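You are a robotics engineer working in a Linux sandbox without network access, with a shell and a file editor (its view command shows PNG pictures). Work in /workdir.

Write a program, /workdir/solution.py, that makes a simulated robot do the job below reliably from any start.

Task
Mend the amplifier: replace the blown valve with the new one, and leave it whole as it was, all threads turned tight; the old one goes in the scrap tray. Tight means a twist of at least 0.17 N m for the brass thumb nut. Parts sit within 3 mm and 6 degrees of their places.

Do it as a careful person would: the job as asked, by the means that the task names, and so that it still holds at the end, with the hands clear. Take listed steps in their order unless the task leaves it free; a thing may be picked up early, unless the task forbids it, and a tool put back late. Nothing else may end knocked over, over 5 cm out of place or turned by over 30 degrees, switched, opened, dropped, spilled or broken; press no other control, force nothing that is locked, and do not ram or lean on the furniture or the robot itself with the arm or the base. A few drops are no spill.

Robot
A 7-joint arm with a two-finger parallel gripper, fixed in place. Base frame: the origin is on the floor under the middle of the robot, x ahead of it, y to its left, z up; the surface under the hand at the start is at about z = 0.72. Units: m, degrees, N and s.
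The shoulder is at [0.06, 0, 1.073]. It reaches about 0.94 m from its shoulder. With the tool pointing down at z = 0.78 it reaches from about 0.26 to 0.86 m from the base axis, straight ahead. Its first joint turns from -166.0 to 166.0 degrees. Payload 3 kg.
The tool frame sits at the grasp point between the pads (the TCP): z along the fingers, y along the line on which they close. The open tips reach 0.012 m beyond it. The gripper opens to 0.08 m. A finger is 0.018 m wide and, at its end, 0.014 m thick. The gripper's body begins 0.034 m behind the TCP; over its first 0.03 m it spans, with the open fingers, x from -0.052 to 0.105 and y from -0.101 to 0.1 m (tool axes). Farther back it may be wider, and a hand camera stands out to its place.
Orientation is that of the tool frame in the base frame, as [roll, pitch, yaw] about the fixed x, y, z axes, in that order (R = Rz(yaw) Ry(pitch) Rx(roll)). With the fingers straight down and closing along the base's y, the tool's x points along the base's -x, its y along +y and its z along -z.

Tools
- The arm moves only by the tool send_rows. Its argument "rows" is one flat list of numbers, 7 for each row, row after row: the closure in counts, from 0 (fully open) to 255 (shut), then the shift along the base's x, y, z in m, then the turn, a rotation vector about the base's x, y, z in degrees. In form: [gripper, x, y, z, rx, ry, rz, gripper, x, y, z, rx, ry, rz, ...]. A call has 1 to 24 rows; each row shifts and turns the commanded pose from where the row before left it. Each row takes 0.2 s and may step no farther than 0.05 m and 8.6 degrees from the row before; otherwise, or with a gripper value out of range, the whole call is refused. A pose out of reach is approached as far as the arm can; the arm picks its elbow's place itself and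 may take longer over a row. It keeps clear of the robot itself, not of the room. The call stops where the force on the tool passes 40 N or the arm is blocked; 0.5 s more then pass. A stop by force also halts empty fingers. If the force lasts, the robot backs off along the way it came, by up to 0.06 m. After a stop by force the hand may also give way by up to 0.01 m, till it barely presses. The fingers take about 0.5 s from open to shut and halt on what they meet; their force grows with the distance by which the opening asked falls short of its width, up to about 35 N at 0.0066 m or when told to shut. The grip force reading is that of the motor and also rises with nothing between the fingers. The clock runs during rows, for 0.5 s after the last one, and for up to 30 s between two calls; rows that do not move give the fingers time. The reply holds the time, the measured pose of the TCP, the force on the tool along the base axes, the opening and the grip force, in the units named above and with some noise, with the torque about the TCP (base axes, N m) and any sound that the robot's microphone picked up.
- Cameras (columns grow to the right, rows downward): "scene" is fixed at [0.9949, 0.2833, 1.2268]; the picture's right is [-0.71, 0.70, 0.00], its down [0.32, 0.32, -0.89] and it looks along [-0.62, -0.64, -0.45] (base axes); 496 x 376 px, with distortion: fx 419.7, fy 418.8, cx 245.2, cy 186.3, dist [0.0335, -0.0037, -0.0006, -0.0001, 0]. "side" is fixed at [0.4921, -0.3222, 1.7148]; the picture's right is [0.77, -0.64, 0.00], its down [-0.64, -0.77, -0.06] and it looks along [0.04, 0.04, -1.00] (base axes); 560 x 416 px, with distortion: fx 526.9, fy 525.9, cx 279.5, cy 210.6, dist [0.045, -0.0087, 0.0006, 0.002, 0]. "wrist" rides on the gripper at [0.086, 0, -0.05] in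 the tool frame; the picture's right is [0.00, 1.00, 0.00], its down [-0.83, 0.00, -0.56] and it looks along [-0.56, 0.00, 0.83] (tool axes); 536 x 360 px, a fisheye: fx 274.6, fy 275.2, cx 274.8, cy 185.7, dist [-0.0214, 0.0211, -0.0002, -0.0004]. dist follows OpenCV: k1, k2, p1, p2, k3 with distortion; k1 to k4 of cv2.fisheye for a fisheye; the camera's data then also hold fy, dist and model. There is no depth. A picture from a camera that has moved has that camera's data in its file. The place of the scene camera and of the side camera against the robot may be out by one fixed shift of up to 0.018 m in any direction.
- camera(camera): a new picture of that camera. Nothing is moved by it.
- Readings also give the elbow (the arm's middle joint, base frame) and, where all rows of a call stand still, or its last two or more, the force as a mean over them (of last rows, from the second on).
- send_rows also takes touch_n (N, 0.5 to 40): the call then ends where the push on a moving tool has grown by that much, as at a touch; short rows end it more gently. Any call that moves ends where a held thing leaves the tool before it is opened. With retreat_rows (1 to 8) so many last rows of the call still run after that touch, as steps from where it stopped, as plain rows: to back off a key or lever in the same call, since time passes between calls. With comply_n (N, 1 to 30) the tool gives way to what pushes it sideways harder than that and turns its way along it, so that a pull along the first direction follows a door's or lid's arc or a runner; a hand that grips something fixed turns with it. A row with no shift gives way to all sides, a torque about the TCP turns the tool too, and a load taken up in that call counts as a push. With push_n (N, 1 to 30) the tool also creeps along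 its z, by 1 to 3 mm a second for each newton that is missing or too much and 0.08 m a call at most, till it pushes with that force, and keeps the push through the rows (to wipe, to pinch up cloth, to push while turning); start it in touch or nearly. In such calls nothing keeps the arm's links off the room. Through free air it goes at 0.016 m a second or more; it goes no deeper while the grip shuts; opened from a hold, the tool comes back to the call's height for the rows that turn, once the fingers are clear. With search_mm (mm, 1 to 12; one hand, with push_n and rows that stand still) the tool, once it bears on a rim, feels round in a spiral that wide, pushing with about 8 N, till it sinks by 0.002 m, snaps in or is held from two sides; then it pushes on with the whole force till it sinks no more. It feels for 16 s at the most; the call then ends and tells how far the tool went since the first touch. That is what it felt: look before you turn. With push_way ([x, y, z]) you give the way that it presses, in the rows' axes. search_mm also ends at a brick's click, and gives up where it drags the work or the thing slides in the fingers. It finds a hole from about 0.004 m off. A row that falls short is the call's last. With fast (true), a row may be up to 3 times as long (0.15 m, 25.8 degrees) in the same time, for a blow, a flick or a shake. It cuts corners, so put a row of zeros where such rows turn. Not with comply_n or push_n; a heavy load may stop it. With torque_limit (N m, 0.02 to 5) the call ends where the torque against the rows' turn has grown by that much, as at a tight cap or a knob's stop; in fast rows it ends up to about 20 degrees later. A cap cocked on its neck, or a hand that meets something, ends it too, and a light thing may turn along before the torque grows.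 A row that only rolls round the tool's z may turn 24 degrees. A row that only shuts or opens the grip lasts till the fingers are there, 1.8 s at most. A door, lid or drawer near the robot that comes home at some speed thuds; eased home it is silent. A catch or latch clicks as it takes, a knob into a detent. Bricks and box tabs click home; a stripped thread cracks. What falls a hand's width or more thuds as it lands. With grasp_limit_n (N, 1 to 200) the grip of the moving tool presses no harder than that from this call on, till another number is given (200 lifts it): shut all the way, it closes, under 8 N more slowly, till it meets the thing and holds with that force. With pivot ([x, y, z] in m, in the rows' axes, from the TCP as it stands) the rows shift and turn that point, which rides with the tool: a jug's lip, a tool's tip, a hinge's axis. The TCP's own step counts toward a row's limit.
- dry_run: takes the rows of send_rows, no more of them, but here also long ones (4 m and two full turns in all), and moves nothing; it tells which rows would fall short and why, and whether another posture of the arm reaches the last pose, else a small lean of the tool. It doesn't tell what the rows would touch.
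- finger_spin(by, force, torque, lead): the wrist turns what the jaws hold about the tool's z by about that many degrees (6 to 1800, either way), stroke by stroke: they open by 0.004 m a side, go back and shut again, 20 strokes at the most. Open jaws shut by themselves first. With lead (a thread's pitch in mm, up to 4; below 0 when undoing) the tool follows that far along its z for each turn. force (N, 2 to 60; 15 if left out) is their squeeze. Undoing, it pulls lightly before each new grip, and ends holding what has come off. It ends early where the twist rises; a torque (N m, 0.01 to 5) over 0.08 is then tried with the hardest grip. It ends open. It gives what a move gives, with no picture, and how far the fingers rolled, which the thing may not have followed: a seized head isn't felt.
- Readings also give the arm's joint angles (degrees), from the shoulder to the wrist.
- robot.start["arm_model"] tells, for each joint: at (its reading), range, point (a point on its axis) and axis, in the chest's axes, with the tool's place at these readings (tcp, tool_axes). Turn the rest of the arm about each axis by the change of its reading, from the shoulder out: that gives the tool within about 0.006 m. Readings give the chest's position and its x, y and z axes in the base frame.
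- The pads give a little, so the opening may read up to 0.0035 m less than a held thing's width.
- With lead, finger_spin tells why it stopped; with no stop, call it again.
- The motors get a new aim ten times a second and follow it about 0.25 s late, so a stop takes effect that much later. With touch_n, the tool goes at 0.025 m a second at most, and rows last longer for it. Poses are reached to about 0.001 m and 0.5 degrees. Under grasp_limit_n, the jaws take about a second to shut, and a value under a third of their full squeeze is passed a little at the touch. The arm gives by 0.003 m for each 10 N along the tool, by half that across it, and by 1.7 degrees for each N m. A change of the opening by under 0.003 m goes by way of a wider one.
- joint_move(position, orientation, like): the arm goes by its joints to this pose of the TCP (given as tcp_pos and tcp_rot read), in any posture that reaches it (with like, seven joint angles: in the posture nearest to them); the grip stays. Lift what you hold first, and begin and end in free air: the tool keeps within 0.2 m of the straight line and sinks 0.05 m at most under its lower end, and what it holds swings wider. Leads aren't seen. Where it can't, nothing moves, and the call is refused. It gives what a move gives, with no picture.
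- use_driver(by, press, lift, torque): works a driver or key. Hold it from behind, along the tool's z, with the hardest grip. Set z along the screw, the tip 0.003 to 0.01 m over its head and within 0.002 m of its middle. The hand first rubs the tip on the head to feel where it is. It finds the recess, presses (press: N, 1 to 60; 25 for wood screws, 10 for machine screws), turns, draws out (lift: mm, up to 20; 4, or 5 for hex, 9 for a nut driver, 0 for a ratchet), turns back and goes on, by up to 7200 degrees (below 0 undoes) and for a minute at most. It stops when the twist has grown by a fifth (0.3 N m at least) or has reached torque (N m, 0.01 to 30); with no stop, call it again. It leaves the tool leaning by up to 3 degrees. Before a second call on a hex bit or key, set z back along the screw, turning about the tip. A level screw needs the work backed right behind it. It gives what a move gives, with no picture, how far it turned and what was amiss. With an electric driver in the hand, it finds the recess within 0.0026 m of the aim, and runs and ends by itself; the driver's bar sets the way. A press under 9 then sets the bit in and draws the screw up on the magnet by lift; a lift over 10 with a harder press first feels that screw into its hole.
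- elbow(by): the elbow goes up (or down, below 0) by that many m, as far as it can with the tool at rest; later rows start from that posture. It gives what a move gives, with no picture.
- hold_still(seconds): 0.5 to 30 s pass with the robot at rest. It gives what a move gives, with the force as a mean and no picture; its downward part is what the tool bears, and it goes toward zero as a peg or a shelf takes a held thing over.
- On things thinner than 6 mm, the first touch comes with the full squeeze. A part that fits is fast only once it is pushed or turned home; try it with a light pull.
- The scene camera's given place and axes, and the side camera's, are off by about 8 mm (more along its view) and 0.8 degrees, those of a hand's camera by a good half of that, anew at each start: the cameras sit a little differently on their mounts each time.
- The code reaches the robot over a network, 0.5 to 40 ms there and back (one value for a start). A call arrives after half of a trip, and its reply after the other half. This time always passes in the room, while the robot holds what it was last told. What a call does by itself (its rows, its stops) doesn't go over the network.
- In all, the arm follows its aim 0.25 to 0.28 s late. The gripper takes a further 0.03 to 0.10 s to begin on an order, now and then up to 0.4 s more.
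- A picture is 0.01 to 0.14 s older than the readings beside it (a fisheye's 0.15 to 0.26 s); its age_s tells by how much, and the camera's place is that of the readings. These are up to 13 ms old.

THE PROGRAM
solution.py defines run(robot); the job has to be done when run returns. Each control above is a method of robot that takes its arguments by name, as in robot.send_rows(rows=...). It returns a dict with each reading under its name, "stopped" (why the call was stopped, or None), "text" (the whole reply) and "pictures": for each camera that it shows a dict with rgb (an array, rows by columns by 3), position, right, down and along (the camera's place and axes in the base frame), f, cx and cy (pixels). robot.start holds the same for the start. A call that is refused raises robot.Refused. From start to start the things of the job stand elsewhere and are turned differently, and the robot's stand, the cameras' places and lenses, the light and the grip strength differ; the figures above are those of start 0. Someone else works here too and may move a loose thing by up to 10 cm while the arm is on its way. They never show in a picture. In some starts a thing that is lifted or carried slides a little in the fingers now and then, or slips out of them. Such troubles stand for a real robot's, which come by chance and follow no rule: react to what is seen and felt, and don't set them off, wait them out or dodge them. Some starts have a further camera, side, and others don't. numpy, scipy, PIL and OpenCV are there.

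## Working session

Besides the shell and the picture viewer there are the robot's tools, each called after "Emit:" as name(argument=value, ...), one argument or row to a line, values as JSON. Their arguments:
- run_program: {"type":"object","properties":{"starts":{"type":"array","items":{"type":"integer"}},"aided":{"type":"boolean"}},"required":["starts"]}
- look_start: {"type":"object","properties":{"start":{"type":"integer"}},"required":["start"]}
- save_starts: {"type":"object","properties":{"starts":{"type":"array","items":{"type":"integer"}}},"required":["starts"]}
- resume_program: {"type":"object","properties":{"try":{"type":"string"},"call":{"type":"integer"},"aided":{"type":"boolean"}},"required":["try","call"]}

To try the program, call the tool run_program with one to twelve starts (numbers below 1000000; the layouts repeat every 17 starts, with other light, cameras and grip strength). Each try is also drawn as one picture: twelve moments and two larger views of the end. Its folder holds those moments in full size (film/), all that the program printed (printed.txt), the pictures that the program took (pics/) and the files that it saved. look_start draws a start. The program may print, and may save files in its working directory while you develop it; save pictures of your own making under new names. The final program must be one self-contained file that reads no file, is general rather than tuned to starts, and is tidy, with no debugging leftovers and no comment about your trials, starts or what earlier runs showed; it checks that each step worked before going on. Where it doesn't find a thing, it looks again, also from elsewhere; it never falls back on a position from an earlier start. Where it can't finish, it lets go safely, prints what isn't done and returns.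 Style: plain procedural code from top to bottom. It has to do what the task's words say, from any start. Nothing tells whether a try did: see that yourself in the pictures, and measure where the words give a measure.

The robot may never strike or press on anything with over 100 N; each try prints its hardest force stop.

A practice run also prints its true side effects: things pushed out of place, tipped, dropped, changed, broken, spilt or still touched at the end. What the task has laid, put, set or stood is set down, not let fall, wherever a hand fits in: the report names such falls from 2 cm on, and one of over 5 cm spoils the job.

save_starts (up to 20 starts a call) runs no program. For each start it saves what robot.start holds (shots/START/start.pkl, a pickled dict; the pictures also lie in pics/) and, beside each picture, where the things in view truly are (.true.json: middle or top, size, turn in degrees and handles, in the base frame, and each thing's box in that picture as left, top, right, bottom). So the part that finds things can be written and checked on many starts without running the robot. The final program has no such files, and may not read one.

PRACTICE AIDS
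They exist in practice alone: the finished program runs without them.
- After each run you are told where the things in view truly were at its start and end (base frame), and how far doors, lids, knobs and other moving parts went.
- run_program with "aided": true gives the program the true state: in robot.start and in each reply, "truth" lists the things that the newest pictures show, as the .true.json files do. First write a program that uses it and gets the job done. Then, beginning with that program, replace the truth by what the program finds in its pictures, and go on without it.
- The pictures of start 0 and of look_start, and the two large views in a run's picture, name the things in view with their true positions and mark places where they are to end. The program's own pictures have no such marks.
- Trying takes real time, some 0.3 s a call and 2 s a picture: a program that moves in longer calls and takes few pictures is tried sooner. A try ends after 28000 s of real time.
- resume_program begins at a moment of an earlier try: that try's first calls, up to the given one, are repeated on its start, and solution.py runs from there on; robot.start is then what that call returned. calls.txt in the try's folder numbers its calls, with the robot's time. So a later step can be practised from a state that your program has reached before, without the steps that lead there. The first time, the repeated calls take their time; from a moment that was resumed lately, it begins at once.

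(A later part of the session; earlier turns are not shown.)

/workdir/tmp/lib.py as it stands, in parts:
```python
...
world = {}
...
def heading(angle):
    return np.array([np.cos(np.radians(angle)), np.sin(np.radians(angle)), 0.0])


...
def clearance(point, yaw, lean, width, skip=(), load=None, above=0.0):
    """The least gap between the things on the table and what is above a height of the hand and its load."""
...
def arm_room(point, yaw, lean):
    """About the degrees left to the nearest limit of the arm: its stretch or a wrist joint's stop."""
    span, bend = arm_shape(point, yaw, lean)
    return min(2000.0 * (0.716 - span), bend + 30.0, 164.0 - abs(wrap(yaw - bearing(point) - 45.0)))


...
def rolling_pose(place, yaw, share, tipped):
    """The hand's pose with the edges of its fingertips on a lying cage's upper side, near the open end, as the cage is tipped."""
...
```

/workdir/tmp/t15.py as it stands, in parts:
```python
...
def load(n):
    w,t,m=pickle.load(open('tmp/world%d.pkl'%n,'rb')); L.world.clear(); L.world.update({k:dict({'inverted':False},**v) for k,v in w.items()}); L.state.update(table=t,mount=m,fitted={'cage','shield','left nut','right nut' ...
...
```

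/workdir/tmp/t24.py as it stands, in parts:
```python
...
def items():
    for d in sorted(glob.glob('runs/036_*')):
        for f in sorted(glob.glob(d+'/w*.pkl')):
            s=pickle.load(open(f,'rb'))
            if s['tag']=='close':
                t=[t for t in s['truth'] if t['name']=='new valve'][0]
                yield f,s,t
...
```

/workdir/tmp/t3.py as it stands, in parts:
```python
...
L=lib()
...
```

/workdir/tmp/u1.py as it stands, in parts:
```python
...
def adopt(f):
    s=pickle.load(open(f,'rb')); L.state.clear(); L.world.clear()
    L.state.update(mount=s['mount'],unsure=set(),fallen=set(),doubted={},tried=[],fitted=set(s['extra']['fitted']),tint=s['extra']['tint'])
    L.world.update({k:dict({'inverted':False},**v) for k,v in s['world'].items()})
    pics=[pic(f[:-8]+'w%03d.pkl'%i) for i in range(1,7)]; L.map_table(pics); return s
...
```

```bash
cd /workdir; cut -c1-260 runs/064_start116/log.txt | head -20; head -30 runs/064_start116/calls.txt | cut -c1-200
```

```text
== survey parts t0 c0 real -0
   send t5 c3 [-0.0924  0.4096  1.0958] y52 l-0 F [-0.5, 0.1, 0.2] Tz -0.03 w 0.0804 q3 62 q6 99 ["out of reach, approached as far as the arm can: row 10 (row 10: the arm would meet the robot's body"]
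!! survey:parts/find_amplifier/travel: the hand was stopped on its way t5 c3 [-0.0924  0.4096  1.0958] y52 l-0 F [-0.5, 0.1, 0.2] Tz -0.03 w 0.0804 q3 62 q6 99 ["out of reach, approached as far as the arm can: row 10 (row 10: the arm would meet the robot's bod
let_go t5 c3 [-0.0924  0.4096  1.0958] y52 l-0 F [-0.5, 0.1, 0.2] Tz -0.03 w 0.0804 q3 62 q6 99 ["out of reach, approached as far as the arm can: row 10 (row 10: the arm would meet the robot's body"]
== survey parts t6 c4 real 20
let_go t8 c6 [-0.107   0.4498  1.0499] y110 l0 F [0.08, 0.33, -0.18] Tz -0.03 w 0.0804 q3 70 q6 96 
== survey parts t9 c7 real 25
let_go t10 c9 [-0.1069  0.4497  1.0499] y111 l-0 F [0.34, 0.04, 0.16] Tz 0.02 w 0.0804 q3 70 q6 95 
== survey parts t11 c10 real 29
let_go t13 c12 [-0.107   0.4507  1.0499] y111 l-0 F [0.12, 0.0, -0.04] Tz -0.03 w 0.0804 q3 70 q6 95 
== survey parts t13 c13 real 33
let_go t15 c15 [-0.1068  0.4502  1.0497] y110 l0 F [0.08, 0.18, -0.05] Tz 0.02 w 0.0804 q3 70 q6 95 
== survey parts t16 c16 real 37
let_go t17 c18 [-0.1066  0.45    1.0497] y110 l-0 F [-0.21, 0.07, -0.23] Tz 0.0 w 0.0804 q3 70 q6 95 
END t 19.0 real 43
1 0.0 s camera
2 0.1 s dry_run
3 0.1 s dry_run
4 0.2 s dry_run
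5 0.2 s dry_run
6 0.2 s dry_run
7 0.2 s dry_run
8 0.2 s dry_run
9 0.3 s dry_run
10 0.3 s dry_run
11 0.3 s dry_run
12 0.3 s dry_run
13 0.3 s dry_run
14 0.4 s dry_run
15 0.4 s dry_run
16 0.4 s dry_run
17 0.4 s dry_run
18 0.5 s dry_run
19 0.5 s dry_run
20 0.5 s dry_run
21 0.5 s dry_run
22 0.6 s dry_run
23 0.6 s dry_run
24 0.6 s dry_run
25 0.6 s dry_run
26 0.6 s dry_run
27 0.7 s dry_run
28 0.7 s dry_run
29 0.7 s dry_run
30 0.7 s dry_run
```

```bash
cd /workdir && for s in 117 118; do echo "--- $s"; sed -n '/## TIP/,$p' runs/064_start$s/log.txt | grep -v "cand\|hop" | cut -c1-250 | head -36; done
```

```text
--- 117
## TIP -1
!! put_on:cage/lift:cage/lift:cage: the cage did not come up with the hand t626 c350 [0.6286 0.0473 0.8796] y136 l-0 F [0.07, -0.24, 0.01] Tz 0.0 w 0.0 q3 9 q6 63 
let_go t626 c350 [0.6286 0.0473 0.8796] y136 l-0 F [0.07, -0.24, 0.01] Tz 0.0 w 0.0 q3 9 q6 63 
== find cage t627 c351 real 667
  inspect cage True (0.6593 0.0793 0.720 y46.1 L) e -0.7 0.3 tz 0.746 tilt 90 ty -44.0
== put_on cage t666 c368 real 710
  amp w049 (0.7111 0.3708 0.720 y270.9) 0.77 e -0.3 -30.9 y-0.1
== roll_up (0.6593 0.0793 0.720 y46.1 L) e -0.7 0.3 tz 0.746 tilt 90 ty -44.0
    r2 t680 c373 [0.6312 0.0501 0.8142] y46 l0 F [0.1, 0.0, 0.1] Tz 0.04 w 0.0798 q3 5 q6 30 
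    r11 t690 c376 [0.6262 0.0453 0.7848] y46 l-4 F [-1.3, 5.1, 16.9] Tz -0.05 w 0.0799 q3 8 q6 22 
    r5 t691 c377 [0.6189 0.0374 0.7843] y46 l-8 F [-1.2, -1.1, 16.3] Tz -0.05 w 0.0799 q3 11 q6 17 
    r6 t693 c378 [0.6089 0.0273 0.7809] y46 l-11 F [-2.2, -2.4, 10.2] Tz 0.08 w 0.0798 q3 16 q6 12 
    r3 t694 c379 [0.5967 0.017  0.7494] y46 l-26 F [0.1, -0.6, 0.3] Tz 0.04 w 0.0798 q3 34 q6 -6 
    r9 t696 c380 [0.5858 0.0055 0.7686] y46 l-26 F [-1.0, -0.8, 0.2] Tz -0.03 w 0.0798 q3 37 q6 -4 
    r9 t698 c381 [0.5863 0.005  0.8392] y46 l-26 F [0.5, 0.1, -0.5] Tz 0.02 w 0.0798 q3 49 q6 4 
== find cage t698 c381 real 739
  inspect cage True (0.6237 0.0432 0.720 y136.6) e -1.3 0.2 tz 0.764 tilt 0 ty -44.0
  confirm cage w052 0.55 near 0.55 at 0.0 e -1.3 0.2 tz 0.764 tilt 0 ty -44.0 
  grasped t722 c396 [-0.1 -0.3 -0.3] y137 l-0 F [0.03, 0.23, 0.57] Tz 0.03 w 0.0519 q3 23 q6 30 
  lifted t726 c398 [0.6243 0.0425 0.8869] y137 l-0 F [0.2, -0.4, -2.3] Tz 0.03 w 0.0519 q3 30 q6 39 
  release (0.7111 0.3708 0.768 y270.9) t750 c408 [-0.1  0.7  0.3] y91 l-0 F [-0.2, -0.3, -1.3] Tz -0.02 w 0.0519 q3 22 q6 57 ['row 19: touch']
  top -0.0
== put_on_nut left nut t760 c415 real 811
  amp w053 (0.7108 0.3710 0.720 y270.8) 0.78 e -0.4 -31.2 y-0.2
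  nut_room [ 52. 151. 141. 166.]
  confirm left nut w054 0.48 near 0.71 at 1.5 e 0.3 -0.7 tz 0.727 tilt 0 ty 65.0 
  grasped t776 c425 [ 0.1 -0.1  0. ] y-74 l52 F [0.01, 0.25, 0.1] Tz 0.0 w 0.0231 q3 12 q6 55 
  lifted t779 c427 [0.6017 0.1803 0.7713] y-74 l52 F [-0.2, 0.1, -0.4] Tz -0.02 w 0.0231 q3 12 q6 56 
   send t784 c427 [0.598  0.1992 0.9021] y-50 l0 F [-1.1, 1.9, -0.3] Tz 0.02 w 0.0 q3 3 q6 40 ['heard: thud', 'row 21: the held thing left the tool']
   send t784 c430 [0.598  0.1992 0.9021] y-50 l0 F [-1.1, 1.9, -0.3] Tz 0.02 w 0.0 q3 3 q6 40 ['heard: thud', 'row 21: the held thing left the tool']
!! put_on_nut:left nut/seat:left nut/travel: the hand was stopped on its way t784 c430 [0.598  0.1992 0.9021] y-50 l0 F [-1.1, 1.9, -0.3] Tz 0.02 w 0.0 q3 3 q6 40 ['heard: thud', 'row 21: the held thing left the tool']
let_go t784 c430 [0.598  0.1992 0.9021] y-50 l0 F [-1.1, 1.9, -0.3] Tz 0.02 w 0.0 q3 3 q6 40 ['heard: thud', 'row 21: the held thing left the tool']
== find left nut t785 c431 real 839
  inspect left nut False False False
  inspect left nut True (0.6411 0.0185 0.720 y216.6 L) e 0.1 0.5 tz 0.732 tilt 90 ty 124.0
== put_on_nut left nut t836 c456 real 895
--- 118
## TIP 1
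!! put_on:cage/lift:cage/lift:cage: the cage did not come up with the hand t513 c301 [0.3426 0.3511 0.8798] y112 l0 F [0.01, -0.03, 0.05] Tz -0.01 w 0.0 q3 -74 q6 2 
let_go t513 c301 [0.3426 0.3511 0.8798] y112 l0 F [0.01, -0.03, 0.05] Tz -0.01 w 0.0 q3 -74 q6 2 
== find cage t514 c302 real 568
  inspect cage True (0.3025 0.3373 0.720 y200.6 L) e -0.5 1.3 tz 0.746 tilt 90 ty 111.0
== put_on cage t559 c320 real 618
  amp w039 (0.6017 0.2636 0.720 y336.4) 0.79 e -0.3 -30.0 y-0.6
== roll_up (0.3025 0.3373 0.720 y200.6 L) e -0.5 1.3 tz 0.746 tilt 90 ty 111.0
    r2 t574 c325 [0.3416 0.3523 0.814 ] y21 l-0 F [0.5, -0.3, 0.1] Tz -0.03 w 0.08 q3 -7 q6 19 
    r2 t574 c326 [0.3402 0.3528 0.815 ] y21 l-0 F [-0.1, -0.6, 0.5] Tz -0.02 w 0.08 q3 -7 q6 19 
    r2 t575 c327 [0.3408 0.3512 0.8138] y21 l-0 F [-0.1, 0.4, 0.7] Tz 0.0 w 0.08 q3 -6 q6 19 
    r2 t576 c328 [0.3403 0.3525 0.8149] y21 l-0 F [0.1, -0.8, 0.2] Tz -0.02 w 0.08 q3 -7 q6 19 
    r11 t586 c331 [0.3519 0.3572 0.7844] y21 l5 F [-0.6, -3.2, 16.9] Tz 0.12 w 0.08 q3 -3 q6 23 
    r5 t587 c332 [0.3614 0.361  0.7827] y21 l10 F [1.1, 0.5, 11.5] Tz -0.03 w 0.08 q3 -1 q6 31 
    r6 t589 c333 [0.3729 0.3653 0.7785] y21 l16 F [2.2, 1.4, 7.8] Tz -0.02 w 0.08 q3 -0 q6 39 
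    r3 t590 c334 [0.387  0.3703 0.7452] y21 l37 F [-0.4, 0.6, 0.8] Tz 0.02 w 0.08 q3 2 q6 65 
    r9 t592 c335 [0.4017 0.3751 0.7651] y21 l37 F [-0.9, -0.9, 1.4] Tz 0.02 w 0.08 q3 1 q6 69 
    r9 t595 c336 [0.4016 0.3752 0.8354] y21 l37 F [0.7, -0.3, -0.8] Tz 0.02 w 0.08 q3 2 q6 75 
== find cage t595 c336 real 650
  inspect cage True (0.3484 0.3544 0.720 y290.4) e -0.6 0.4 tz 0.764 tilt 0 ty 111.0
  confirm cage w042 0.56 near 0.56 at 1.5 e -0.6 0.4 tz 0.764 tilt 0 ty 111.0 
  grasped t614 c350 [ 0.3 -0.   0.1] y110 l-0 F [-0.28, -0.21, 0.38] Tz -0.01 w 0.052 q3 -2 q6 16 
  lifted t618 c352 [0.3478 0.3539 0.8875] y110 l-0 F [-0.4, -0.3, -1.7] Tz 0.0 w 0.0515 q3 -3 q6 30 
   send t623 c353 [0.6018 0.2644 0.9351] y-23 l-0 F [0.67, 1.19, 3.19] Tz 0.03 w 0.0 q3 -20 q6 47 ['row 24: the held thing left the tool']
!! put_on:cage/seat:cage/travel: the hand was stopped on its way t623 c353 [0.6018 0.2644 0.9351] y-23 l-0 F [0.67, 1.19, 3.19] Tz 0.03 w 0.0 q3 -20 q6 47 ['row 24: the held thing left the tool']
let_go t623 c353 [0.6018 0.2644 0.9351] y-23 l-0 F [0.67, 1.19, 3.19] Tz 0.03 w 0.0 q3 -20 q6 47 ['row 24: the held thing left the tool']
   send t627 c356 [0.6072 0.2687 0.909 ] y-23 l-0 F [-1.9, 0.1, 3.8] Tz 0.03 w 0.0 q3 -19 q6 44 ['row 5: the force on the tool passed its limit at 46 N']
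  top 40.9
== find cage t628 c359 real 693
  inspect cage False False False
  inspect cage False False False
  inspect cage False False False
  inspect cage False False False
  inspect cage False False False
  inspect cage False False False
  inspect cage False False False
```

```bash
cd /workdir && grep -v dry_run runs/064_start116/calls.txt | head -12; grep -c dry_run runs/064_start116/calls.txt; python3 - <<'E'
import pickle,numpy as np,glob
np.set_printoptions(precision=3,suppress=True)
for f in sorted(glob.glob('runs/0[3-6]*/w000.pkl')):
    st=int(f.split('start')[1].split('/')[0])
    if st%17==14:
        q=pickle.load(open(f,'rb')); print(f,q['p'],q['R'][:,0],q['tag'])
for i in range(17):
    s=pickle.load(open('shots/%d/start.pkl'%i,'rb')); p=np.array(s['tcp_pos']); print(i,p,round(np.degrees(np.arctan2(p[1],p[0]-.06))),s['tcp_rot'],s['joint angles'])
E
ls runs/064_start116
```

```text
1 0.0 s camera
44 4.8 s send_rows
45 5.5 s send_rows
46 5.5 s camera
48 8.3 s send_rows
49 9.1 s send_rows
50 9.1 s camera
52 10.5 s send_rows
53 11.2 s send_rows
54 11.2 s camera
56 12.6 s send_rows
57 13.3 s send_rows
48
runs/031_start31/w000.pkl [0.043 0.48  1.051] [ 0.033 -0.99   0.139] survey
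runs/032_start48/w000.pkl [0.405 0.333 1.051] [-0.71  -0.69   0.143] survey
runs/045_start48/w000.pkl [0.379 0.407 1.101] [-1.  0.  0.] survey:parts/find_amplifier
runs/048_start14/w000.pkl [0.235 0.457 1.064] [-1.  0.  0.] survey:/find_amplifier
runs/049_start65/w000.pkl [0.344 0.333 1.094] [-1. -0.  0.] survey:parts/find_amplifier
runs/052_start31/w000.pkl [0.173 0.396 1.099] [-1. -0.  0.] survey:parts/find_amplifier
runs/053_start31/w000.pkl [0.173 0.396 1.099] [-1. -0.  0.] survey:parts/find_amplifier
runs/064_start116/w000.pkl [-0.127  0.354  1.056] [-1.  0.  0.] survey:parts/find_amplifier
0 [ 0.422 -0.208  1.123] -30 [-180.0, 0.0, 180.0] [-19.4, -25.1, -9.3, 136.3, -4.2, 68.6, -26.3]
1 [0.39  0.016 1.138] 3 [-180.0, 0.0, 180.0] [4.3, -41.9, -1.3, 146.7, -0.9, 75.2, 3.6]
2 [0.412 0.266 1.044] 37 [180.0, 0.0, 180.0] [36.0, -16.4, 1.1, 140.8, 0.4, 55.6, 36.8]
3 [0.387 0.138 1.085] 23 [-180.0, 0.0, -180.0] [26.3, -35.6, -3.1, 150.3, -2.0, 65.3, 24.6]
4 [0.493 0.074 1.095] 10 [180.0, 0.0, 180.0] [8.8, -19.8, 0.8, 136.1, 0.3, 63.7, 9.4]
5 [ 0.227 -0.354  1.104] -65 [180.0, 0.0, -180.0] [-63.6, -29.2, -1.0, 142.7, -0.5, 66.5, -64.3]
6 [0.375 0.042 1.084] 8 [-180.0, 0.0, 180.0] [17.0, -43.8, -8.4, 155.5, -6.3, 68.1, 13.2]
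7 [ 0.384 -0.235  1.13 ] -36 [-180.0, 0.0, -180.0] [-26.8, -28.6, -7.9, 138.1, -4.0, 70.3, -32.5]
8 [0.469 0.126 1.055] 17 [-180.0, 0.0, -180.0] [16.7, -19.7, 0.4, 142.2, 0.2, 57.5, 17.0]
9 [ 0.409 -0.175  1.094] -27 [180.0, 0.0, 180.0] [-25.6, -28.8, -0.9, 144.0, -0.5, 64.8, -26.3]
10 [0.355 0.384 1.114] 52 [-180.0, 0.0, -180.0] [50.5, -12.7, 1.8, 126.3, 0.4, 66.3, 52.1]
11 [0.48  0.069 1.04 ] 9 [180.0, 0.0, -180.0] [9.1, -18.9, 0.2, 143.8, 0.1, 55.2, 9.2]
12 [0.311 0.272 1.141] 47 [-180.0, 0.0, 180.0] [62.5, -35.0, -12.5, 140.9, -7.4, 73.5, 54.3]
13 [0.373 0.165 1.082] 28 [180.0, 0.0, -180.0] [27.7, -35.5, 0.1, 150.8, 0.1, 64.7, 27.8]
14 [0.235 0.457 1.064] 69 [-180.0, 0.0, 180.0] [68.5, -9.3, 0.5, 130.4, 0.1, 59.0, 68.9]
15 [0.222 0.351 1.058] 65 [180.0, 0.0, 180.0] [64.0, -27.6, 1.1, 148.5, 0.6, 59.1, 64.7]
16 [0.366 0.324 1.137] 47 [-180.0, 0.0, 180.0] [46.1, -20.1, 0.5, 130.1, 0.2, 70.0, 46.5]
calls.txt
film
film.png
log.txt
pics
printed.txt
solution.py
w000.pkl
w000.png
w001.pkl
w001.png
w002.pkl
w002.png
w003.pkl
w003.png
w004.pkl
w004.png
w005.pkl
w005.png
```

View /workdir/runs/064_start118/film.png

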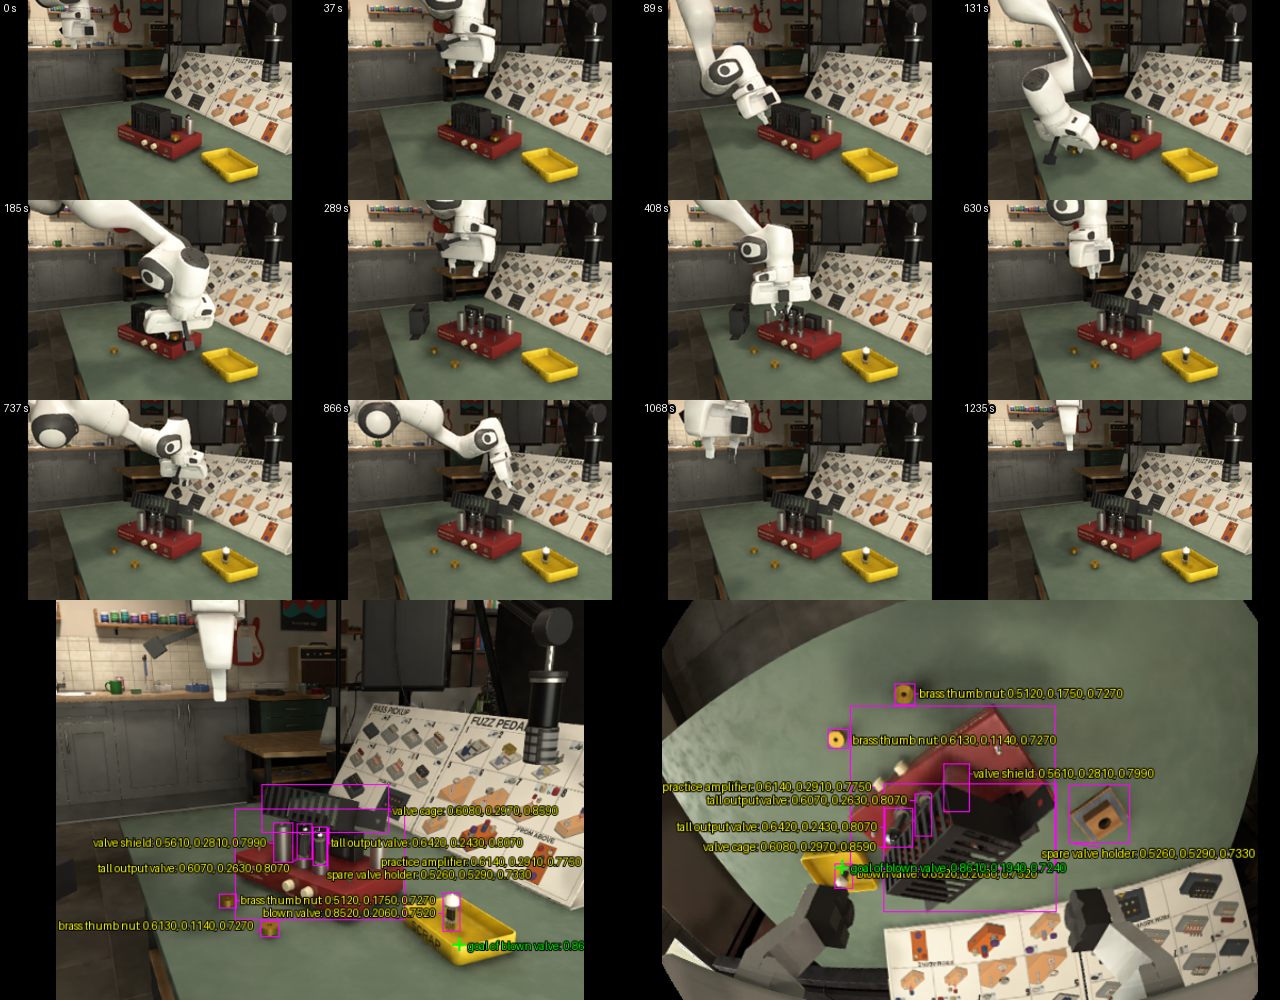

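Emit:
save_starts(
  starts=[116],
)

```text
shots/116: start.pkl, pics/000_scene.true.json, pics/000_wrist.true.json, pics/000_side.true.json
```

```bash
cd /workdir && python3 - <<'E'
import pickle,numpy as np,glob,cv2
s=pickle.load(open('shots/116/start.pkl','rb')); print(s['tcp_pos'],s['joint angles'],s['elbow'],s['chest position'],s['chest axes'])
for a in s['arm_model'] if isinstance(s['arm_model'],list) else s['arm_model'].items(): print(a)
ims=[cv2.imread('runs/064_start116/w000.png'),cv2.imread('runs/064_start116/w002.png')]
sc=s['pictures']['scene']['rgb'][:,:,::-1]; ims.append(cv2.resize(sc,(480,360)))
cv2.imwrite('tmp/m.png',np.hstack(ims))
for f in sorted(glob.glob('runs/0[3-6]*/w000.pkl')):
    q=pickle.load(open(f,'rb')); b=np.degrees(np.arctan2(q['p'][1],q['p'][0]-.06))
    if 'find_amp' in q['tag'] and abs(b)>72: print(f,round(b),q['p'].round(3))
E
```

```text
[-0.1273, 0.3537, 1.0563] [55.0, -46.2, 55.8, 143.8, 39.0, 71.3, 86.1] [-0.1096, -0.1223, 1.3239] [-0.0001, 0.0001, 1.073] [[1.0, -0.0004, 0.0], [0.0004, 1.0, 0.0], [0.0, 0.0, 1.0]]
('at', [55.02, -46.17, 55.82, 143.81, 39.05, 71.35, 86.07])
('range', [[-164.0, 164.0], [-99.0, 99.0], [-164.0, 164.0], [6.0, 174.0], [-164.0, 164.0], [-33.0, 179.0], [-209.0, 119.0]])
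('point', [[0.06, 0.0, 0.0], [0.06, 0.0, 0.0], [-0.0707, -0.1868, 0.2188], [-0.1082, -0.1214, 0.2523], [-0.1336, 0.2656, 0.1902], [-0.1336, 0.2656, 0.1902], [-0.1275, 0.3535, 0.0832]])
('axis', [[0.0, 0.0, 1.0], [-0.8194, 0.5733, 0.0], [-0.4136, -0.5911, 0.6925], [-0.7887, -0.1474, -0.5968], [0.0652, 0.9453, -0.3197], [-0.9976, 0.0689, 0.0001], [-0.0001, 0.0002, -1.0]])
('slides', [False, False, False, False, False, False, False])
('tcp', [-0.1276, 0.3535, -0.0168])
('tool_axes', [[-1.0, 0.0003, 0.0001], [0.0003, 1.0, 0.0002], [-0.0001, 0.0002, -1.0]])
runs/035_start56/w000.pkl -99 [-0.011 -0.439  1.053]
runs/049_start63/w000.pkl 90 [0.06  0.454 1.053]
runs/049_start67/w000.pkl 73 [0.183 0.415 1.102]
runs/050_start73/w000.pkl -74 [ 0.178 -0.406  1.131]
runs/050_start98/w000.pkl 86 [0.093 0.506 1.036]
runs/051_start90/w000.pkl -79 [ 0.157 -0.488  1.14 ]
runs/052_start20/w000.pkl 80 [0.142 0.463 1.115]
runs/052_start31/w000.pkl 74 [0.173 0.396 1.099]
runs/053_start31/w000.pkl 74 [0.173 0.396 1.099]
runs/054_start105/w000.pkl 77 [0.152 0.411 1.132]
runs/064_start116/w000.pkl 118 [-0.127  0.354  1.056]
runs/064_start118/w000.pkl 76 [0.184 0.502 1.038]
```

View /workdir/tmp/m.png

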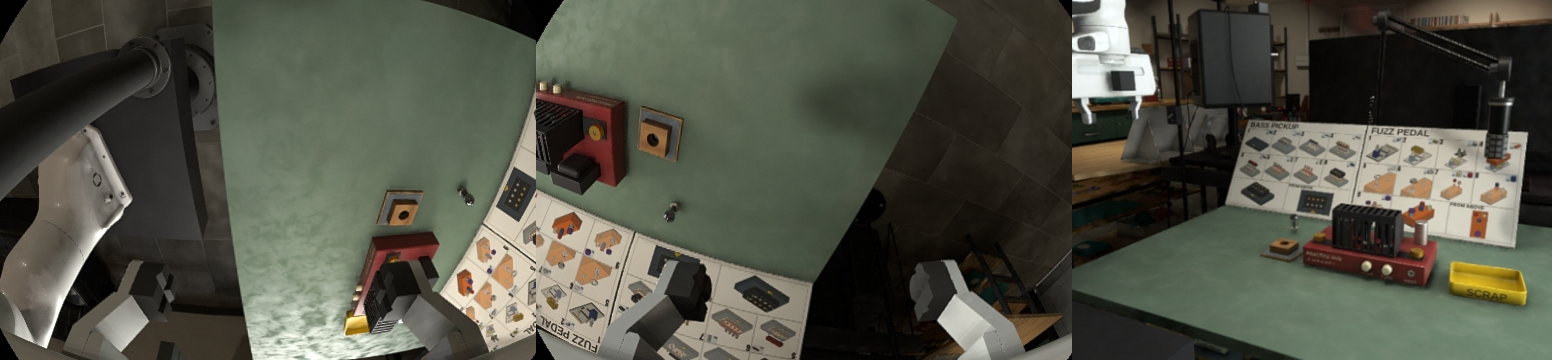

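Emit:
save_starts(
  starts=[1714,1731,1748,1765,1782,1799,1816,1833,1850,1867,1884,1901,1918,1935,1952,1969,1986,2003,2020,2037],
)

```text
shots/1714: start.pkl, pics/000_scene.true.json, pics/000_wrist.true.json, pics/000_side.true.json
shots/1731: start.pkl, pics/000_scene.true.json, pics/000_wrist.true.json, pics/000_side.true.json
shots/1748: start.pkl, pics/000_scene.true.json, pics/000_wrist.true.json, pics/000_side.true.json
shots/1765: start.pkl, pics/000_scene.true.json, pics/000_wrist.true.json, pics/000_side.true.json
shots/1782: start.pkl, pics/000_scene.true.json, pics/000_wrist.true.json, pics/000_side.true.json
shots/1799: start.pkl, pics/000_scene.true.json, pics/000_wrist.true.json, pics/000_side.true.json
shots/1816: start.pkl, pics/000_scene.true.json, pics/000_wrist.true.json, pics/000_side.true.json
shots/1833: start.pkl, pics/000_scene.true.json, pics/000_wrist.true.json, pics/000_side.true.json
shots/1850: start.pkl, pics/000_scene.true.json, pics/000_wrist.true.json, pics/000_side.true.json
shots/1867: start.pkl, pics/000_scene.true.json, pics/000_wrist.true.json, pics/000_side.true.json
shots/1884: start.pkl, pics/000_scene.true.json, pics/000_wrist.true.json, pics/000_side.true.json
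shots/1901: start.pkl, pics/000_scene.true.json, pics/000_wrist.true.json, pics/000_side.true.json
shots/1918: start.pkl, pics/000_scene.true.json, pics/000_wrist.true.json, pics/000_side.true.json
shots/1935: start.pkl, pics/000_scene.true.json, pics/000_wrist.true.json, pics/000_side.true.json
shots/1952: start.pkl, pics/000_scene.true.json, pics/000_wrist.true.json, pics/000_side.true.json
shots/1969: start.pkl, pics/000_scene.true.json, pics/000_wrist.true.json, pics/000_side.true.json
shots/1986: start.pkl, pics/000_scene.true.json, pics/000_wrist.true.json, pics/000_side.true.json
shots/2003: start.pkl, pics/000_scene.true.json, pics/000_wrist.true.json, pics/000_side.true.json
shots/2020: start.pkl, pics/000_scene.true.json, pics/000_wrist.true.json, pics/000_side.true.json
shots/2037: start.pkl, pics/000_scene.true.json, pics/000_wrist.true.json, pics/000_side.true.json
```

Emit:
save_starts(
  starts=[1705,1722,1739,1756,1773,1790,1807,1824,1841,1858,1875,1892,1909,1926,1943,1960,1977,1994,2011,2028],
)

```text
shots/1705: start.pkl, pics/000_scene.true.json, pics/000_wrist.true.json, pics/000_side.true.json
shots/1722: start.pkl, pics/000_scene.true.json, pics/000_wrist.true.json, pics/000_side.true.json
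shots/1739: start.pkl, pics/000_scene.true.json, pics/000_wrist.true.json, pics/000_side.true.json
shots/1756: start.pkl, pics/000_scene.true.json, pics/000_wrist.true.json, pics/000_side.true.json
shots/1773: start.pkl, pics/000_scene.true.json, pics/000_wrist.true.json, pics/000_side.true.json
shots/1790: start.pkl, pics/000_scene.true.json, pics/000_wrist.true.json, pics/000_side.true.json
shots/1807: start.pkl, pics/000_scene.true.json, pics/000_wrist.true.json, pics/000_side.true.json
shots/1824: start.pkl, pics/000_scene.true.json, pics/000_wrist.true.json, pics/000_side.true.json
shots/1841: start.pkl, pics/000_scene.true.json, pics/000_wrist.true.json, pics/000_side.true.json
shots/1858: start.pkl, pics/000_scene.true.json, pics/000_wrist.true.json, pics/000_side.true.json
shots/1875: start.pkl, pics/000_scene.true.json, pics/000_wrist.true.json, pics/000_side.true.json
shots/1892: start.pkl, pics/000_scene.true.json, pics/000_wrist.true.json, pics/000_side.true.json
shots/1909: start.pkl, pics/000_scene.true.json, pics/000_wrist.true.json, pics/000_side.true.json
shots/1926: start.pkl, pics/000_scene.true.json, pics/000_wrist.true.json, pics/000_side.true.json
shots/1943: start.pkl, pics/000_scene.true.json, pics/000_wrist.true.json, pics/000_side.true.json
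shots/1960: start.pkl, pics/000_scene.true.json, pics/000_wrist.true.json, pics/000_side.true.json
shots/1977: start.pkl, pics/000_scene.true.json, pics/000_wrist.true.json, pics/000_side.true.json
shots/1994: start.pkl, pics/000_scene.true.json, pics/000_wrist.true.json, pics/000_side.true.json
shots/2011: start.pkl, pics/000_scene.true.json, pics/000_wrist.true.json, pics/000_side.true.json
shots/2028: start.pkl, pics/000_scene.true.json, pics/000_wrist.true.json, pics/000_side.true.json
```

```bash
cd /workdir && python3 - <<'E'
import pickle,numpy as np,glob
R=[]
for f in glob.glob('shots/*/start.pkl'):
    n=int(f.split('/')[1]); s=pickle.load(open(f,'rb')); p=np.array(s['tcp_pos']); R.append((round(np.degrees(np.arctan2(p[1],p[0]-.06))),n,n%17,round(np.hypot(p[1],p[0]-.06),2),p[2],s['tcp_rot'][2],s['joint angles']))
R.sort()
for r in R[:9]+R[-9:]: print(r)
print(sorted(r[3] for r in R)[:5],sorted(r[4] for r in R)[:3],sorted(r[4] for r in R)[-3:])
E
```

```text
(-116, 1875, 5, np.float64(0.49), np.float64(1.1013), 180.0, [-113.5, -10.9, -2.8, 126.3, -0.6, 64.6, -116.0])
(-113, 1722, 5, np.float64(0.54), np.float64(1.0377), -180.0, [-112.1, 1.3, -0.9, 122.0, 0.0, 56.6, -113.0])
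(-108, 2028, 5, np.float64(0.39), np.float64(1.0446), 180.0, [-107.3, -26.0, -0.7, 149.3, -0.4, 56.8, -107.7])
(-101, 1892, 5, np.float64(0.52), np.float64(1.0654), 180.0, [-99.9, -3.5, -1.0, 123.5, -0.1, 60.0, -100.8])
(-100, 1807, 5, np.float64(0.43), np.float64(1.0574), 180.0, [-99.0, -19.7, -1.1, 141.7, -0.5, 58.0, -99.8])
(-94, 1756, 5, np.float64(0.41), np.float64(1.1073), -180.0, [-92.7, -26.0, -1.1, 139.7, -0.5, 66.3, -93.4])
(-89, 1926, 5, np.float64(0.38), np.float64(1.0361), 180.0, [-87.0, -27.3, -1.7, 151.7, -0.9, 55.6, -87.9])
(-89, 2011, 5, np.float64(0.51), np.float64(1.1208), -180.0, [-86.1, -7.8, -2.4, 120.2, -0.4, 67.7, -88.4])
(-85, 1773, 5, np.float64(0.4), np.float64(1.0809), -180.0, [-83.5, -26.3, -1.3, 144.0, -0.7, 62.4, -84.3])
(83, 1952, 14, np.float64(0.47), np.float64(1.1386), -180.0, [73.6, -15.5, 8.5, 125.3, 2.4, 70.0, 80.9])
(84, 1867, 14, np.float64(0.46), np.float64(1.0462), -180.0, [73.7, -14.1, 9.6, 137.9, 2.8, 56.1, 81.4])
(85, 1901, 14, np.float64(0.42), np.float64(1.0632), -180.0, [72.2, -21.3, 11.7, 141.9, 4.9, 59.1, 80.6])
(86, 1714, 14, np.float64(0.48), np.float64(1.104), 180.0, [68.2, -14.1, 16.3, 128.7, 4.3, 65.0, 82.2])
(94, 1969, 14, np.float64(0.45), np.float64(1.1175), -180.0, [58.4, -22.0, 32.3, 131.1, 12.4, 68.2, 84.1])
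(97, 1816, 14, np.float64(0.41), np.float64(1.0525), 179.9, [59.0, -27.1, 35.5, 144.1, 17.8, 59.8, 82.2])
(107, 1799, 14, np.float64(0.43), np.float64(1.0588), -180.0, [74.5, -23.6, 30.3, 141.8, 13.5, 59.6, 95.8])
(113, 1935, 14, np.float64(0.47), np.float64(1.0831), 180.0, [98.1, -14.0, 14.4, 131.8, 3.9, 61.8, 110.2])
(118, 116, 14, np.float64(0.4), np.float64(1.0563), 180.0, [55.0, -46.2, 55.8, 143.8, 39.0, 71.3, 86.1])
[np.float64(0.32), np.float64(0.33), np.float64(0.34), np.float64(0.35), np.float64(0.35)] [np.float64(1.0361), np.float64(1.0377), np.float64(1.0382)] [np.float64(1.1386), np.float64(1.139), np.float64(1.1407)]
```

```bash
cd /workdir && cat tmp/u1.py; grep -n "roll_up\|inspect cage\|close on" runs/064_start115/log.txt | cut -c1-230 | head; ls runs/064_start115/*.pkl | tail -1; grep -n "passed its limit" runs/06[34]*/log.txt | cut -c1-220
```

```text
import sys; sys.path.insert(0,'tmp')
from t3 import *
from scipy.spatial.transform import Rotation
def adopt(f):
    s=pickle.load(open(f,'rb')); L.state.clear(); L.world.clear()
    L.state.update(mount=s['mount'],unsure=set(),fallen=set(),doubted={},tried=[],fitted=set(s['extra']['fitted']),tint=s['extra']['tint'])
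    L.world.update({k:dict({'inverted':False},**v) for k,v in s['world'].items()})
    pics=[pic(f[:-8]+'w%03d.pkl'%i) for i in range(1,7)]; L.map_table(pics); return s
def pic(f):
    q=pickle.load(open(f,'rb')); L.state.update(tcp=q['p'],turn=Rotation.from_matrix(q['R']),width=q['width']); return L.prepared(q['pic'])
def tablepic(marks=()):
    T=L.state['table']; g=T['grid']; im=np.zeros(g.shape[:2]+(3,),np.uint8); im[...,1]=np.clip(T['room']*2000,0,200)+40*(T['room']>0)
    im=cv2.resize(im,None,fx=3,fy=3,interpolation=cv2.INTER_NEAREST); px=lambda p:tuple(int(v) for v in ((np.asarray(p)[:2]-g[0,0,:2])/.01*3)[::-1])
    cv2.polylines(im,[np.array([px(p[0]) for p in T['rim']])],True,(255,255,255))
    for m in marks: cv2.circle(im,px(m),4,(0,0,255),1)
    cv2.circle(im,px(L.SHOULDER),4,(255,0,0),-1)
    return im[::-1,::-1].copy()
if __name__=='__main__':
    adopt('runs/054_start101/w039.pkl'); p=np.array([.537,.03,.72]); print(L.on_table(p),cv2.pointPolygonTest(L.state['table']['rim'],(.537,.03),True))
    cv2.imwrite('tmp/tab101.png',tablepic([p,(.5923,.114),(.633,.0334)]))
82:!! put_on:cage/grasp:cage: the fingers did not close on the cage t494 c305 [0.4129 0.323  0.7917] y121 l1 F [-0.5, -0.12, 2.1] Tz 0.0 w 0.0645 q3 9 q6 19 ['row 1: the force on the tool passed its limit at 40 N']
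88:  inspect cage True (0.4141 0.3207 0.720 y122.3) e 1.1 -1.3 tz 0.764 tilt 0 ty 122.0
97:  inspect cage True (0.4583 0.3501 0.720 y32.6 L) e 0.3 0.1 tz 0.746 tilt 90 ty 123.0
100:== roll_up (0.4583 0.3501 0.720 y32.6 L) e 0.3 0.1 tz 0.746 tilt 90 ty 123.0
101:!! put_on:cage/roll_up:cage: there is no room to stand the cage up t585 c354 [0.636  0.4143 0.9775] y31 l10 F [0.3, 0.09, 0.21] Tz -0.01 w 0.0349 q3 -8 q6 79 
105:== roll_up (0.4583 0.3501 0.720 y32.6 L) e 0.3 0.1 tz 0.746 tilt 90 ty 123.0
106:!! put_on:cage/roll_up:cage: there is no room to stand the cage up t588 c357 [0.6397 0.4156 0.9776] y32 l10 F [0.29, 0.08, 0.08] Tz 0.01 w 0.0498 q3 -8 q6 80 
110:== roll_up (0.4583 0.3501 0.720 y32.6 L) e 0.3 0.1 tz 0.746 tilt 90 ty 123.0
111:!! put_on:cage/roll_up:cage: there is no room to stand the cage up t590 c360 [0.6406 0.4154 0.9775] y32 l10 F [0.36, -0.13, 0.07] Tz -0.01 w 0.0653 q3 -8 q6 80 
115:== roll_up (0.4583 0.3501 0.720 y32.6 L) e 0.3 0.1 tz 0.746 tilt 90 ty 123.0
runs/064_start115/w046.pkl
runs/064_start115/log.txt:81:   send t494 c305 [0.4129 0.323  0.7917] y121 l1 F [-0.5, -0.12, 2.1] Tz 0.0 w 0.0645 q3 9 q6 19 ['row 1: the force on the tool passed its limit at 40 N']
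runs/064_start115/log.txt:82:!! put_on:cage/grasp:cage: the fingers did not close on the cage t494 c305 [0.4129 0.323  0.7917] y121 l1 F [-0.5, -0.12, 2.1] Tz 0.0 w 0.0645 q3 9 q6 19 ['row 1: the force on the tool passed
runs/064_start115/log.txt:83:let_go t494 c305 [0.4129 0.323  0.7917] y121 l1 F [-0.5, -0.12, 2.1] Tz 0.0 w 0.0645 q3 9 q6 19 ['row 1: the force on the tool passed its limit at 40 N']
runs/064_start118/log.txt:110:   send t627 c356 [0.6072 0.2687 0.909 ] y-23 l-0 F [-1.9, 0.1, 3.8] Tz 0.03 w 0.0 q3 -19 q6 44 ['row 5: the force on the tool passed its limit at 46 N']
```

```bash
cd /workdir && grep -H -A1 "passed its limit" runs/04[5-9]*/log.txt runs/05[0-4]*/log.txt runs/06*/log.txt | grep -v "let_go\|^--" | grep -v '\-   send\|:!!' | sed 's/runs\///; s/\/log.txt//; s/the force on the tool passed its limit/LIMIT/' | cut -c1-190 | head -40; python3 - <<'E'
import sys; sys.path.insert(0,'tmp')
from u1 import *
adopt('runs/064_start115/w046.pkl'); place=L.world['cage']; name='cage'; out=-L.heading(place['yaw'])
for yaw,share in ((place['yaw']+180,.5),(place['yaw']+180,.3),(place['yaw'],-.35),(place['yaw'],-.2)):
    arc=[L.rolling_pose(place,yaw,share,t) for t in (0,16,32,46,60,74)]
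    print(share,[round(L.arm_room(*p)) for p in arc],[round(1000*L.clearance(*p,.08,(name,))) for p in arc])
E
```

```text
045_start28:   send t903 c545 [0.4892 0.2785 0.785 ] y68 l-26 F [-1.5, 0.5, 0.7] Tz 0.01 w 0.0279 q3 34 q6 -10 ['row 9: LIMIT at 40 N']
045_start28-== put_on_nut right nut t906 c547 real 1341
047_start1:   send t822 c458 [0.2127 0.4426 0.7926] y137 l0 F [0.18, -0.2, 1.1] Tz 0.01 w 0.0518 q3 24 q6 20 ['row 1: LIMIT at 40 N']
047_start1:  grasped t822 c458 [ 0.5 -0.7  0.6] y137 l0 F [0.18, -0.2, 1.1] Tz 0.01 w 0.0518 q3 24 q6 20 ['row 1: LIMIT at 40 N']
047_start1-## DROP lift cage
047_start7:   send t1004 c568 [ 0.5207 -0.1083  0.7923] y-105 l1 F [-0.96, 1.11, 1.59] Tz -0.03 w 0.0518 q3 7 q6 18 ['row 1: LIMIT at 40 N']
047_start7:  grasped t1004 c568 [-0.9  0.1  0.3] y-105 l1 F [-0.96, 1.11, 1.59] Tz -0.03 w 0.0518 q3 7 q6 18 ['row 1: LIMIT at 40 N']
047_start7-  lifted t1008 c570 [ 0.5212 -0.1083  0.8874] y-105 l0 F [-1.0, 0.8, -2.1] Tz 0.0 w 0.0518 q3 9 q6 32 
048_start12:   send t427 c230 [0.4296 0.4205 0.84  ] y2 l-11 F [-1.0, 1.5, -0.2] Tz -0.04 w 0.0551 q3 -37 q6 21 ['row 2: LIMIT at 44 N']
048_start12-  amp w030 (0.5424 0.3815 0.720 y2.8) 0.76 e 0.9 -29.5 y-0.2
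049_start60:   send t663 c473 [ 0.3569 -0.4711  0.7924] y-55 l0 F [-0.4, 0.26, 2.18] Tz 0.07 w 0.0538 q3 -23 q6 29 ['row 1: LIMIT at 40 N']
049_start60:  grasped t663 c473 [-0.6 -0.5  0.4] y-55 l0 F [-0.4, 0.26, 2.18] Tz 0.07 w 0.0538 q3 -23 q6 29 ['row 1: LIMIT at 40 N']
049_start60-  lifted t667 c475 [ 0.3591 -0.4704  0.887 ] y-55 l0 F [0.1, -0.5, -1.8] Tz 0.02 w 0.052 q3 -31 q6 39 
049_start65:   send t472 c275 [0.3509 0.3682 0.7922] y2 l-0 F [-0.18, -0.7, 1.89] Tz 0.0 w 0.0515 q3 -19 q6 19 ['row 1: LIMIT at 40 N']
049_start65:  grasped t472 c275 [0.3 0.5 0.2] y2 l-0 F [-0.18, -0.7, 1.89] Tz 0.0 w 0.0515 q3 -19 q6 19 ['row 1: LIMIT at 40 N']
051_start88:   send t1197 c711 [0.6083 0.3992 0.7853] y92 l-30 F [-2.6, 0.4, 0.0] Tz -0.01 w 0.0272 q3 29 q6 19 ['row 8: LIMIT at 40 N']
051_start88-== put_on_nut right nut t1200 c713 real 1529
053_start31:   send t557 c349 [0.3012 0.5946 0.8401] y2 l0 F [-0.3, -0.75, 1.56] Tz 0.05 w 0.052 q3 20 q6 42 ['row 1: LIMIT at 40 N']
053_start31:  grasped t557 c349 [-0.1 -1.2  0.1] y2 l0 F [-0.3, -0.75, 1.56] Tz 0.05 w 0.052 q3 20 q6 42 ['row 1: LIMIT at 40 N']
053_start31-  lifted t561 c351 [0.3016 0.5938 0.9354] y2 l0 F [-0.6, 0.2, -1.1] Tz 0.0 w 0.052 q3 23 q6 51 
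054_start107:   send t573 c356 [ 0.107  -0.4812  0.8403] y-114 l-1 F [1.28, 0.65, 2.1] Tz -0.01 w 0.052 q3 -7 q6 25 ['the tool went since the first touch: [0.0013, 0.0012, 0.0011]', 'row 3: 
054_start107:  release (0.1051 -0.4822 0.768 y245.0) t573 c356 [1.2 0.2 0.8] y-114 l-1 F [1.28, 0.65, 2.1] Tz -0.01 w 0.052 q3 -7 q6 25 ['the tool went since the first touch: [0.0013, 0.0012
054_start107-  top -0.0
064_start115:   send t494 c305 [0.4129 0.323  0.7917] y121 l1 F [-0.5, -0.12, 2.1] Tz 0.0 w 0.0645 q3 9 q6 19 ['row 1: LIMIT at 40 N']
064_start115-== put_on cage t496 c307 real 516
064_start118:   send t627 c356 [0.6072 0.2687 0.909 ] y-23 l-0 F [-1.9, 0.1, 3.8] Tz 0.03 w 0.0 q3 -19 q6 44 ['row 5: LIMIT at 46 N']
064_start118-  top 40.9
0.5 [38, 35, 19, 6, -8, -21] [83, 97, 89, 74, 56, 35]
0.3 [38, 39, 30, 22, 13, 4] [83, 97, 95, 86, 72, 56]
-0.35 [49, 38, 28, 18, 8, -3] [83, 97, 84, 68, 50, 29]
-0.2 [49, 42, 35, 29, 23, 17] [83, 97, 94, 82, 68, 52]
```

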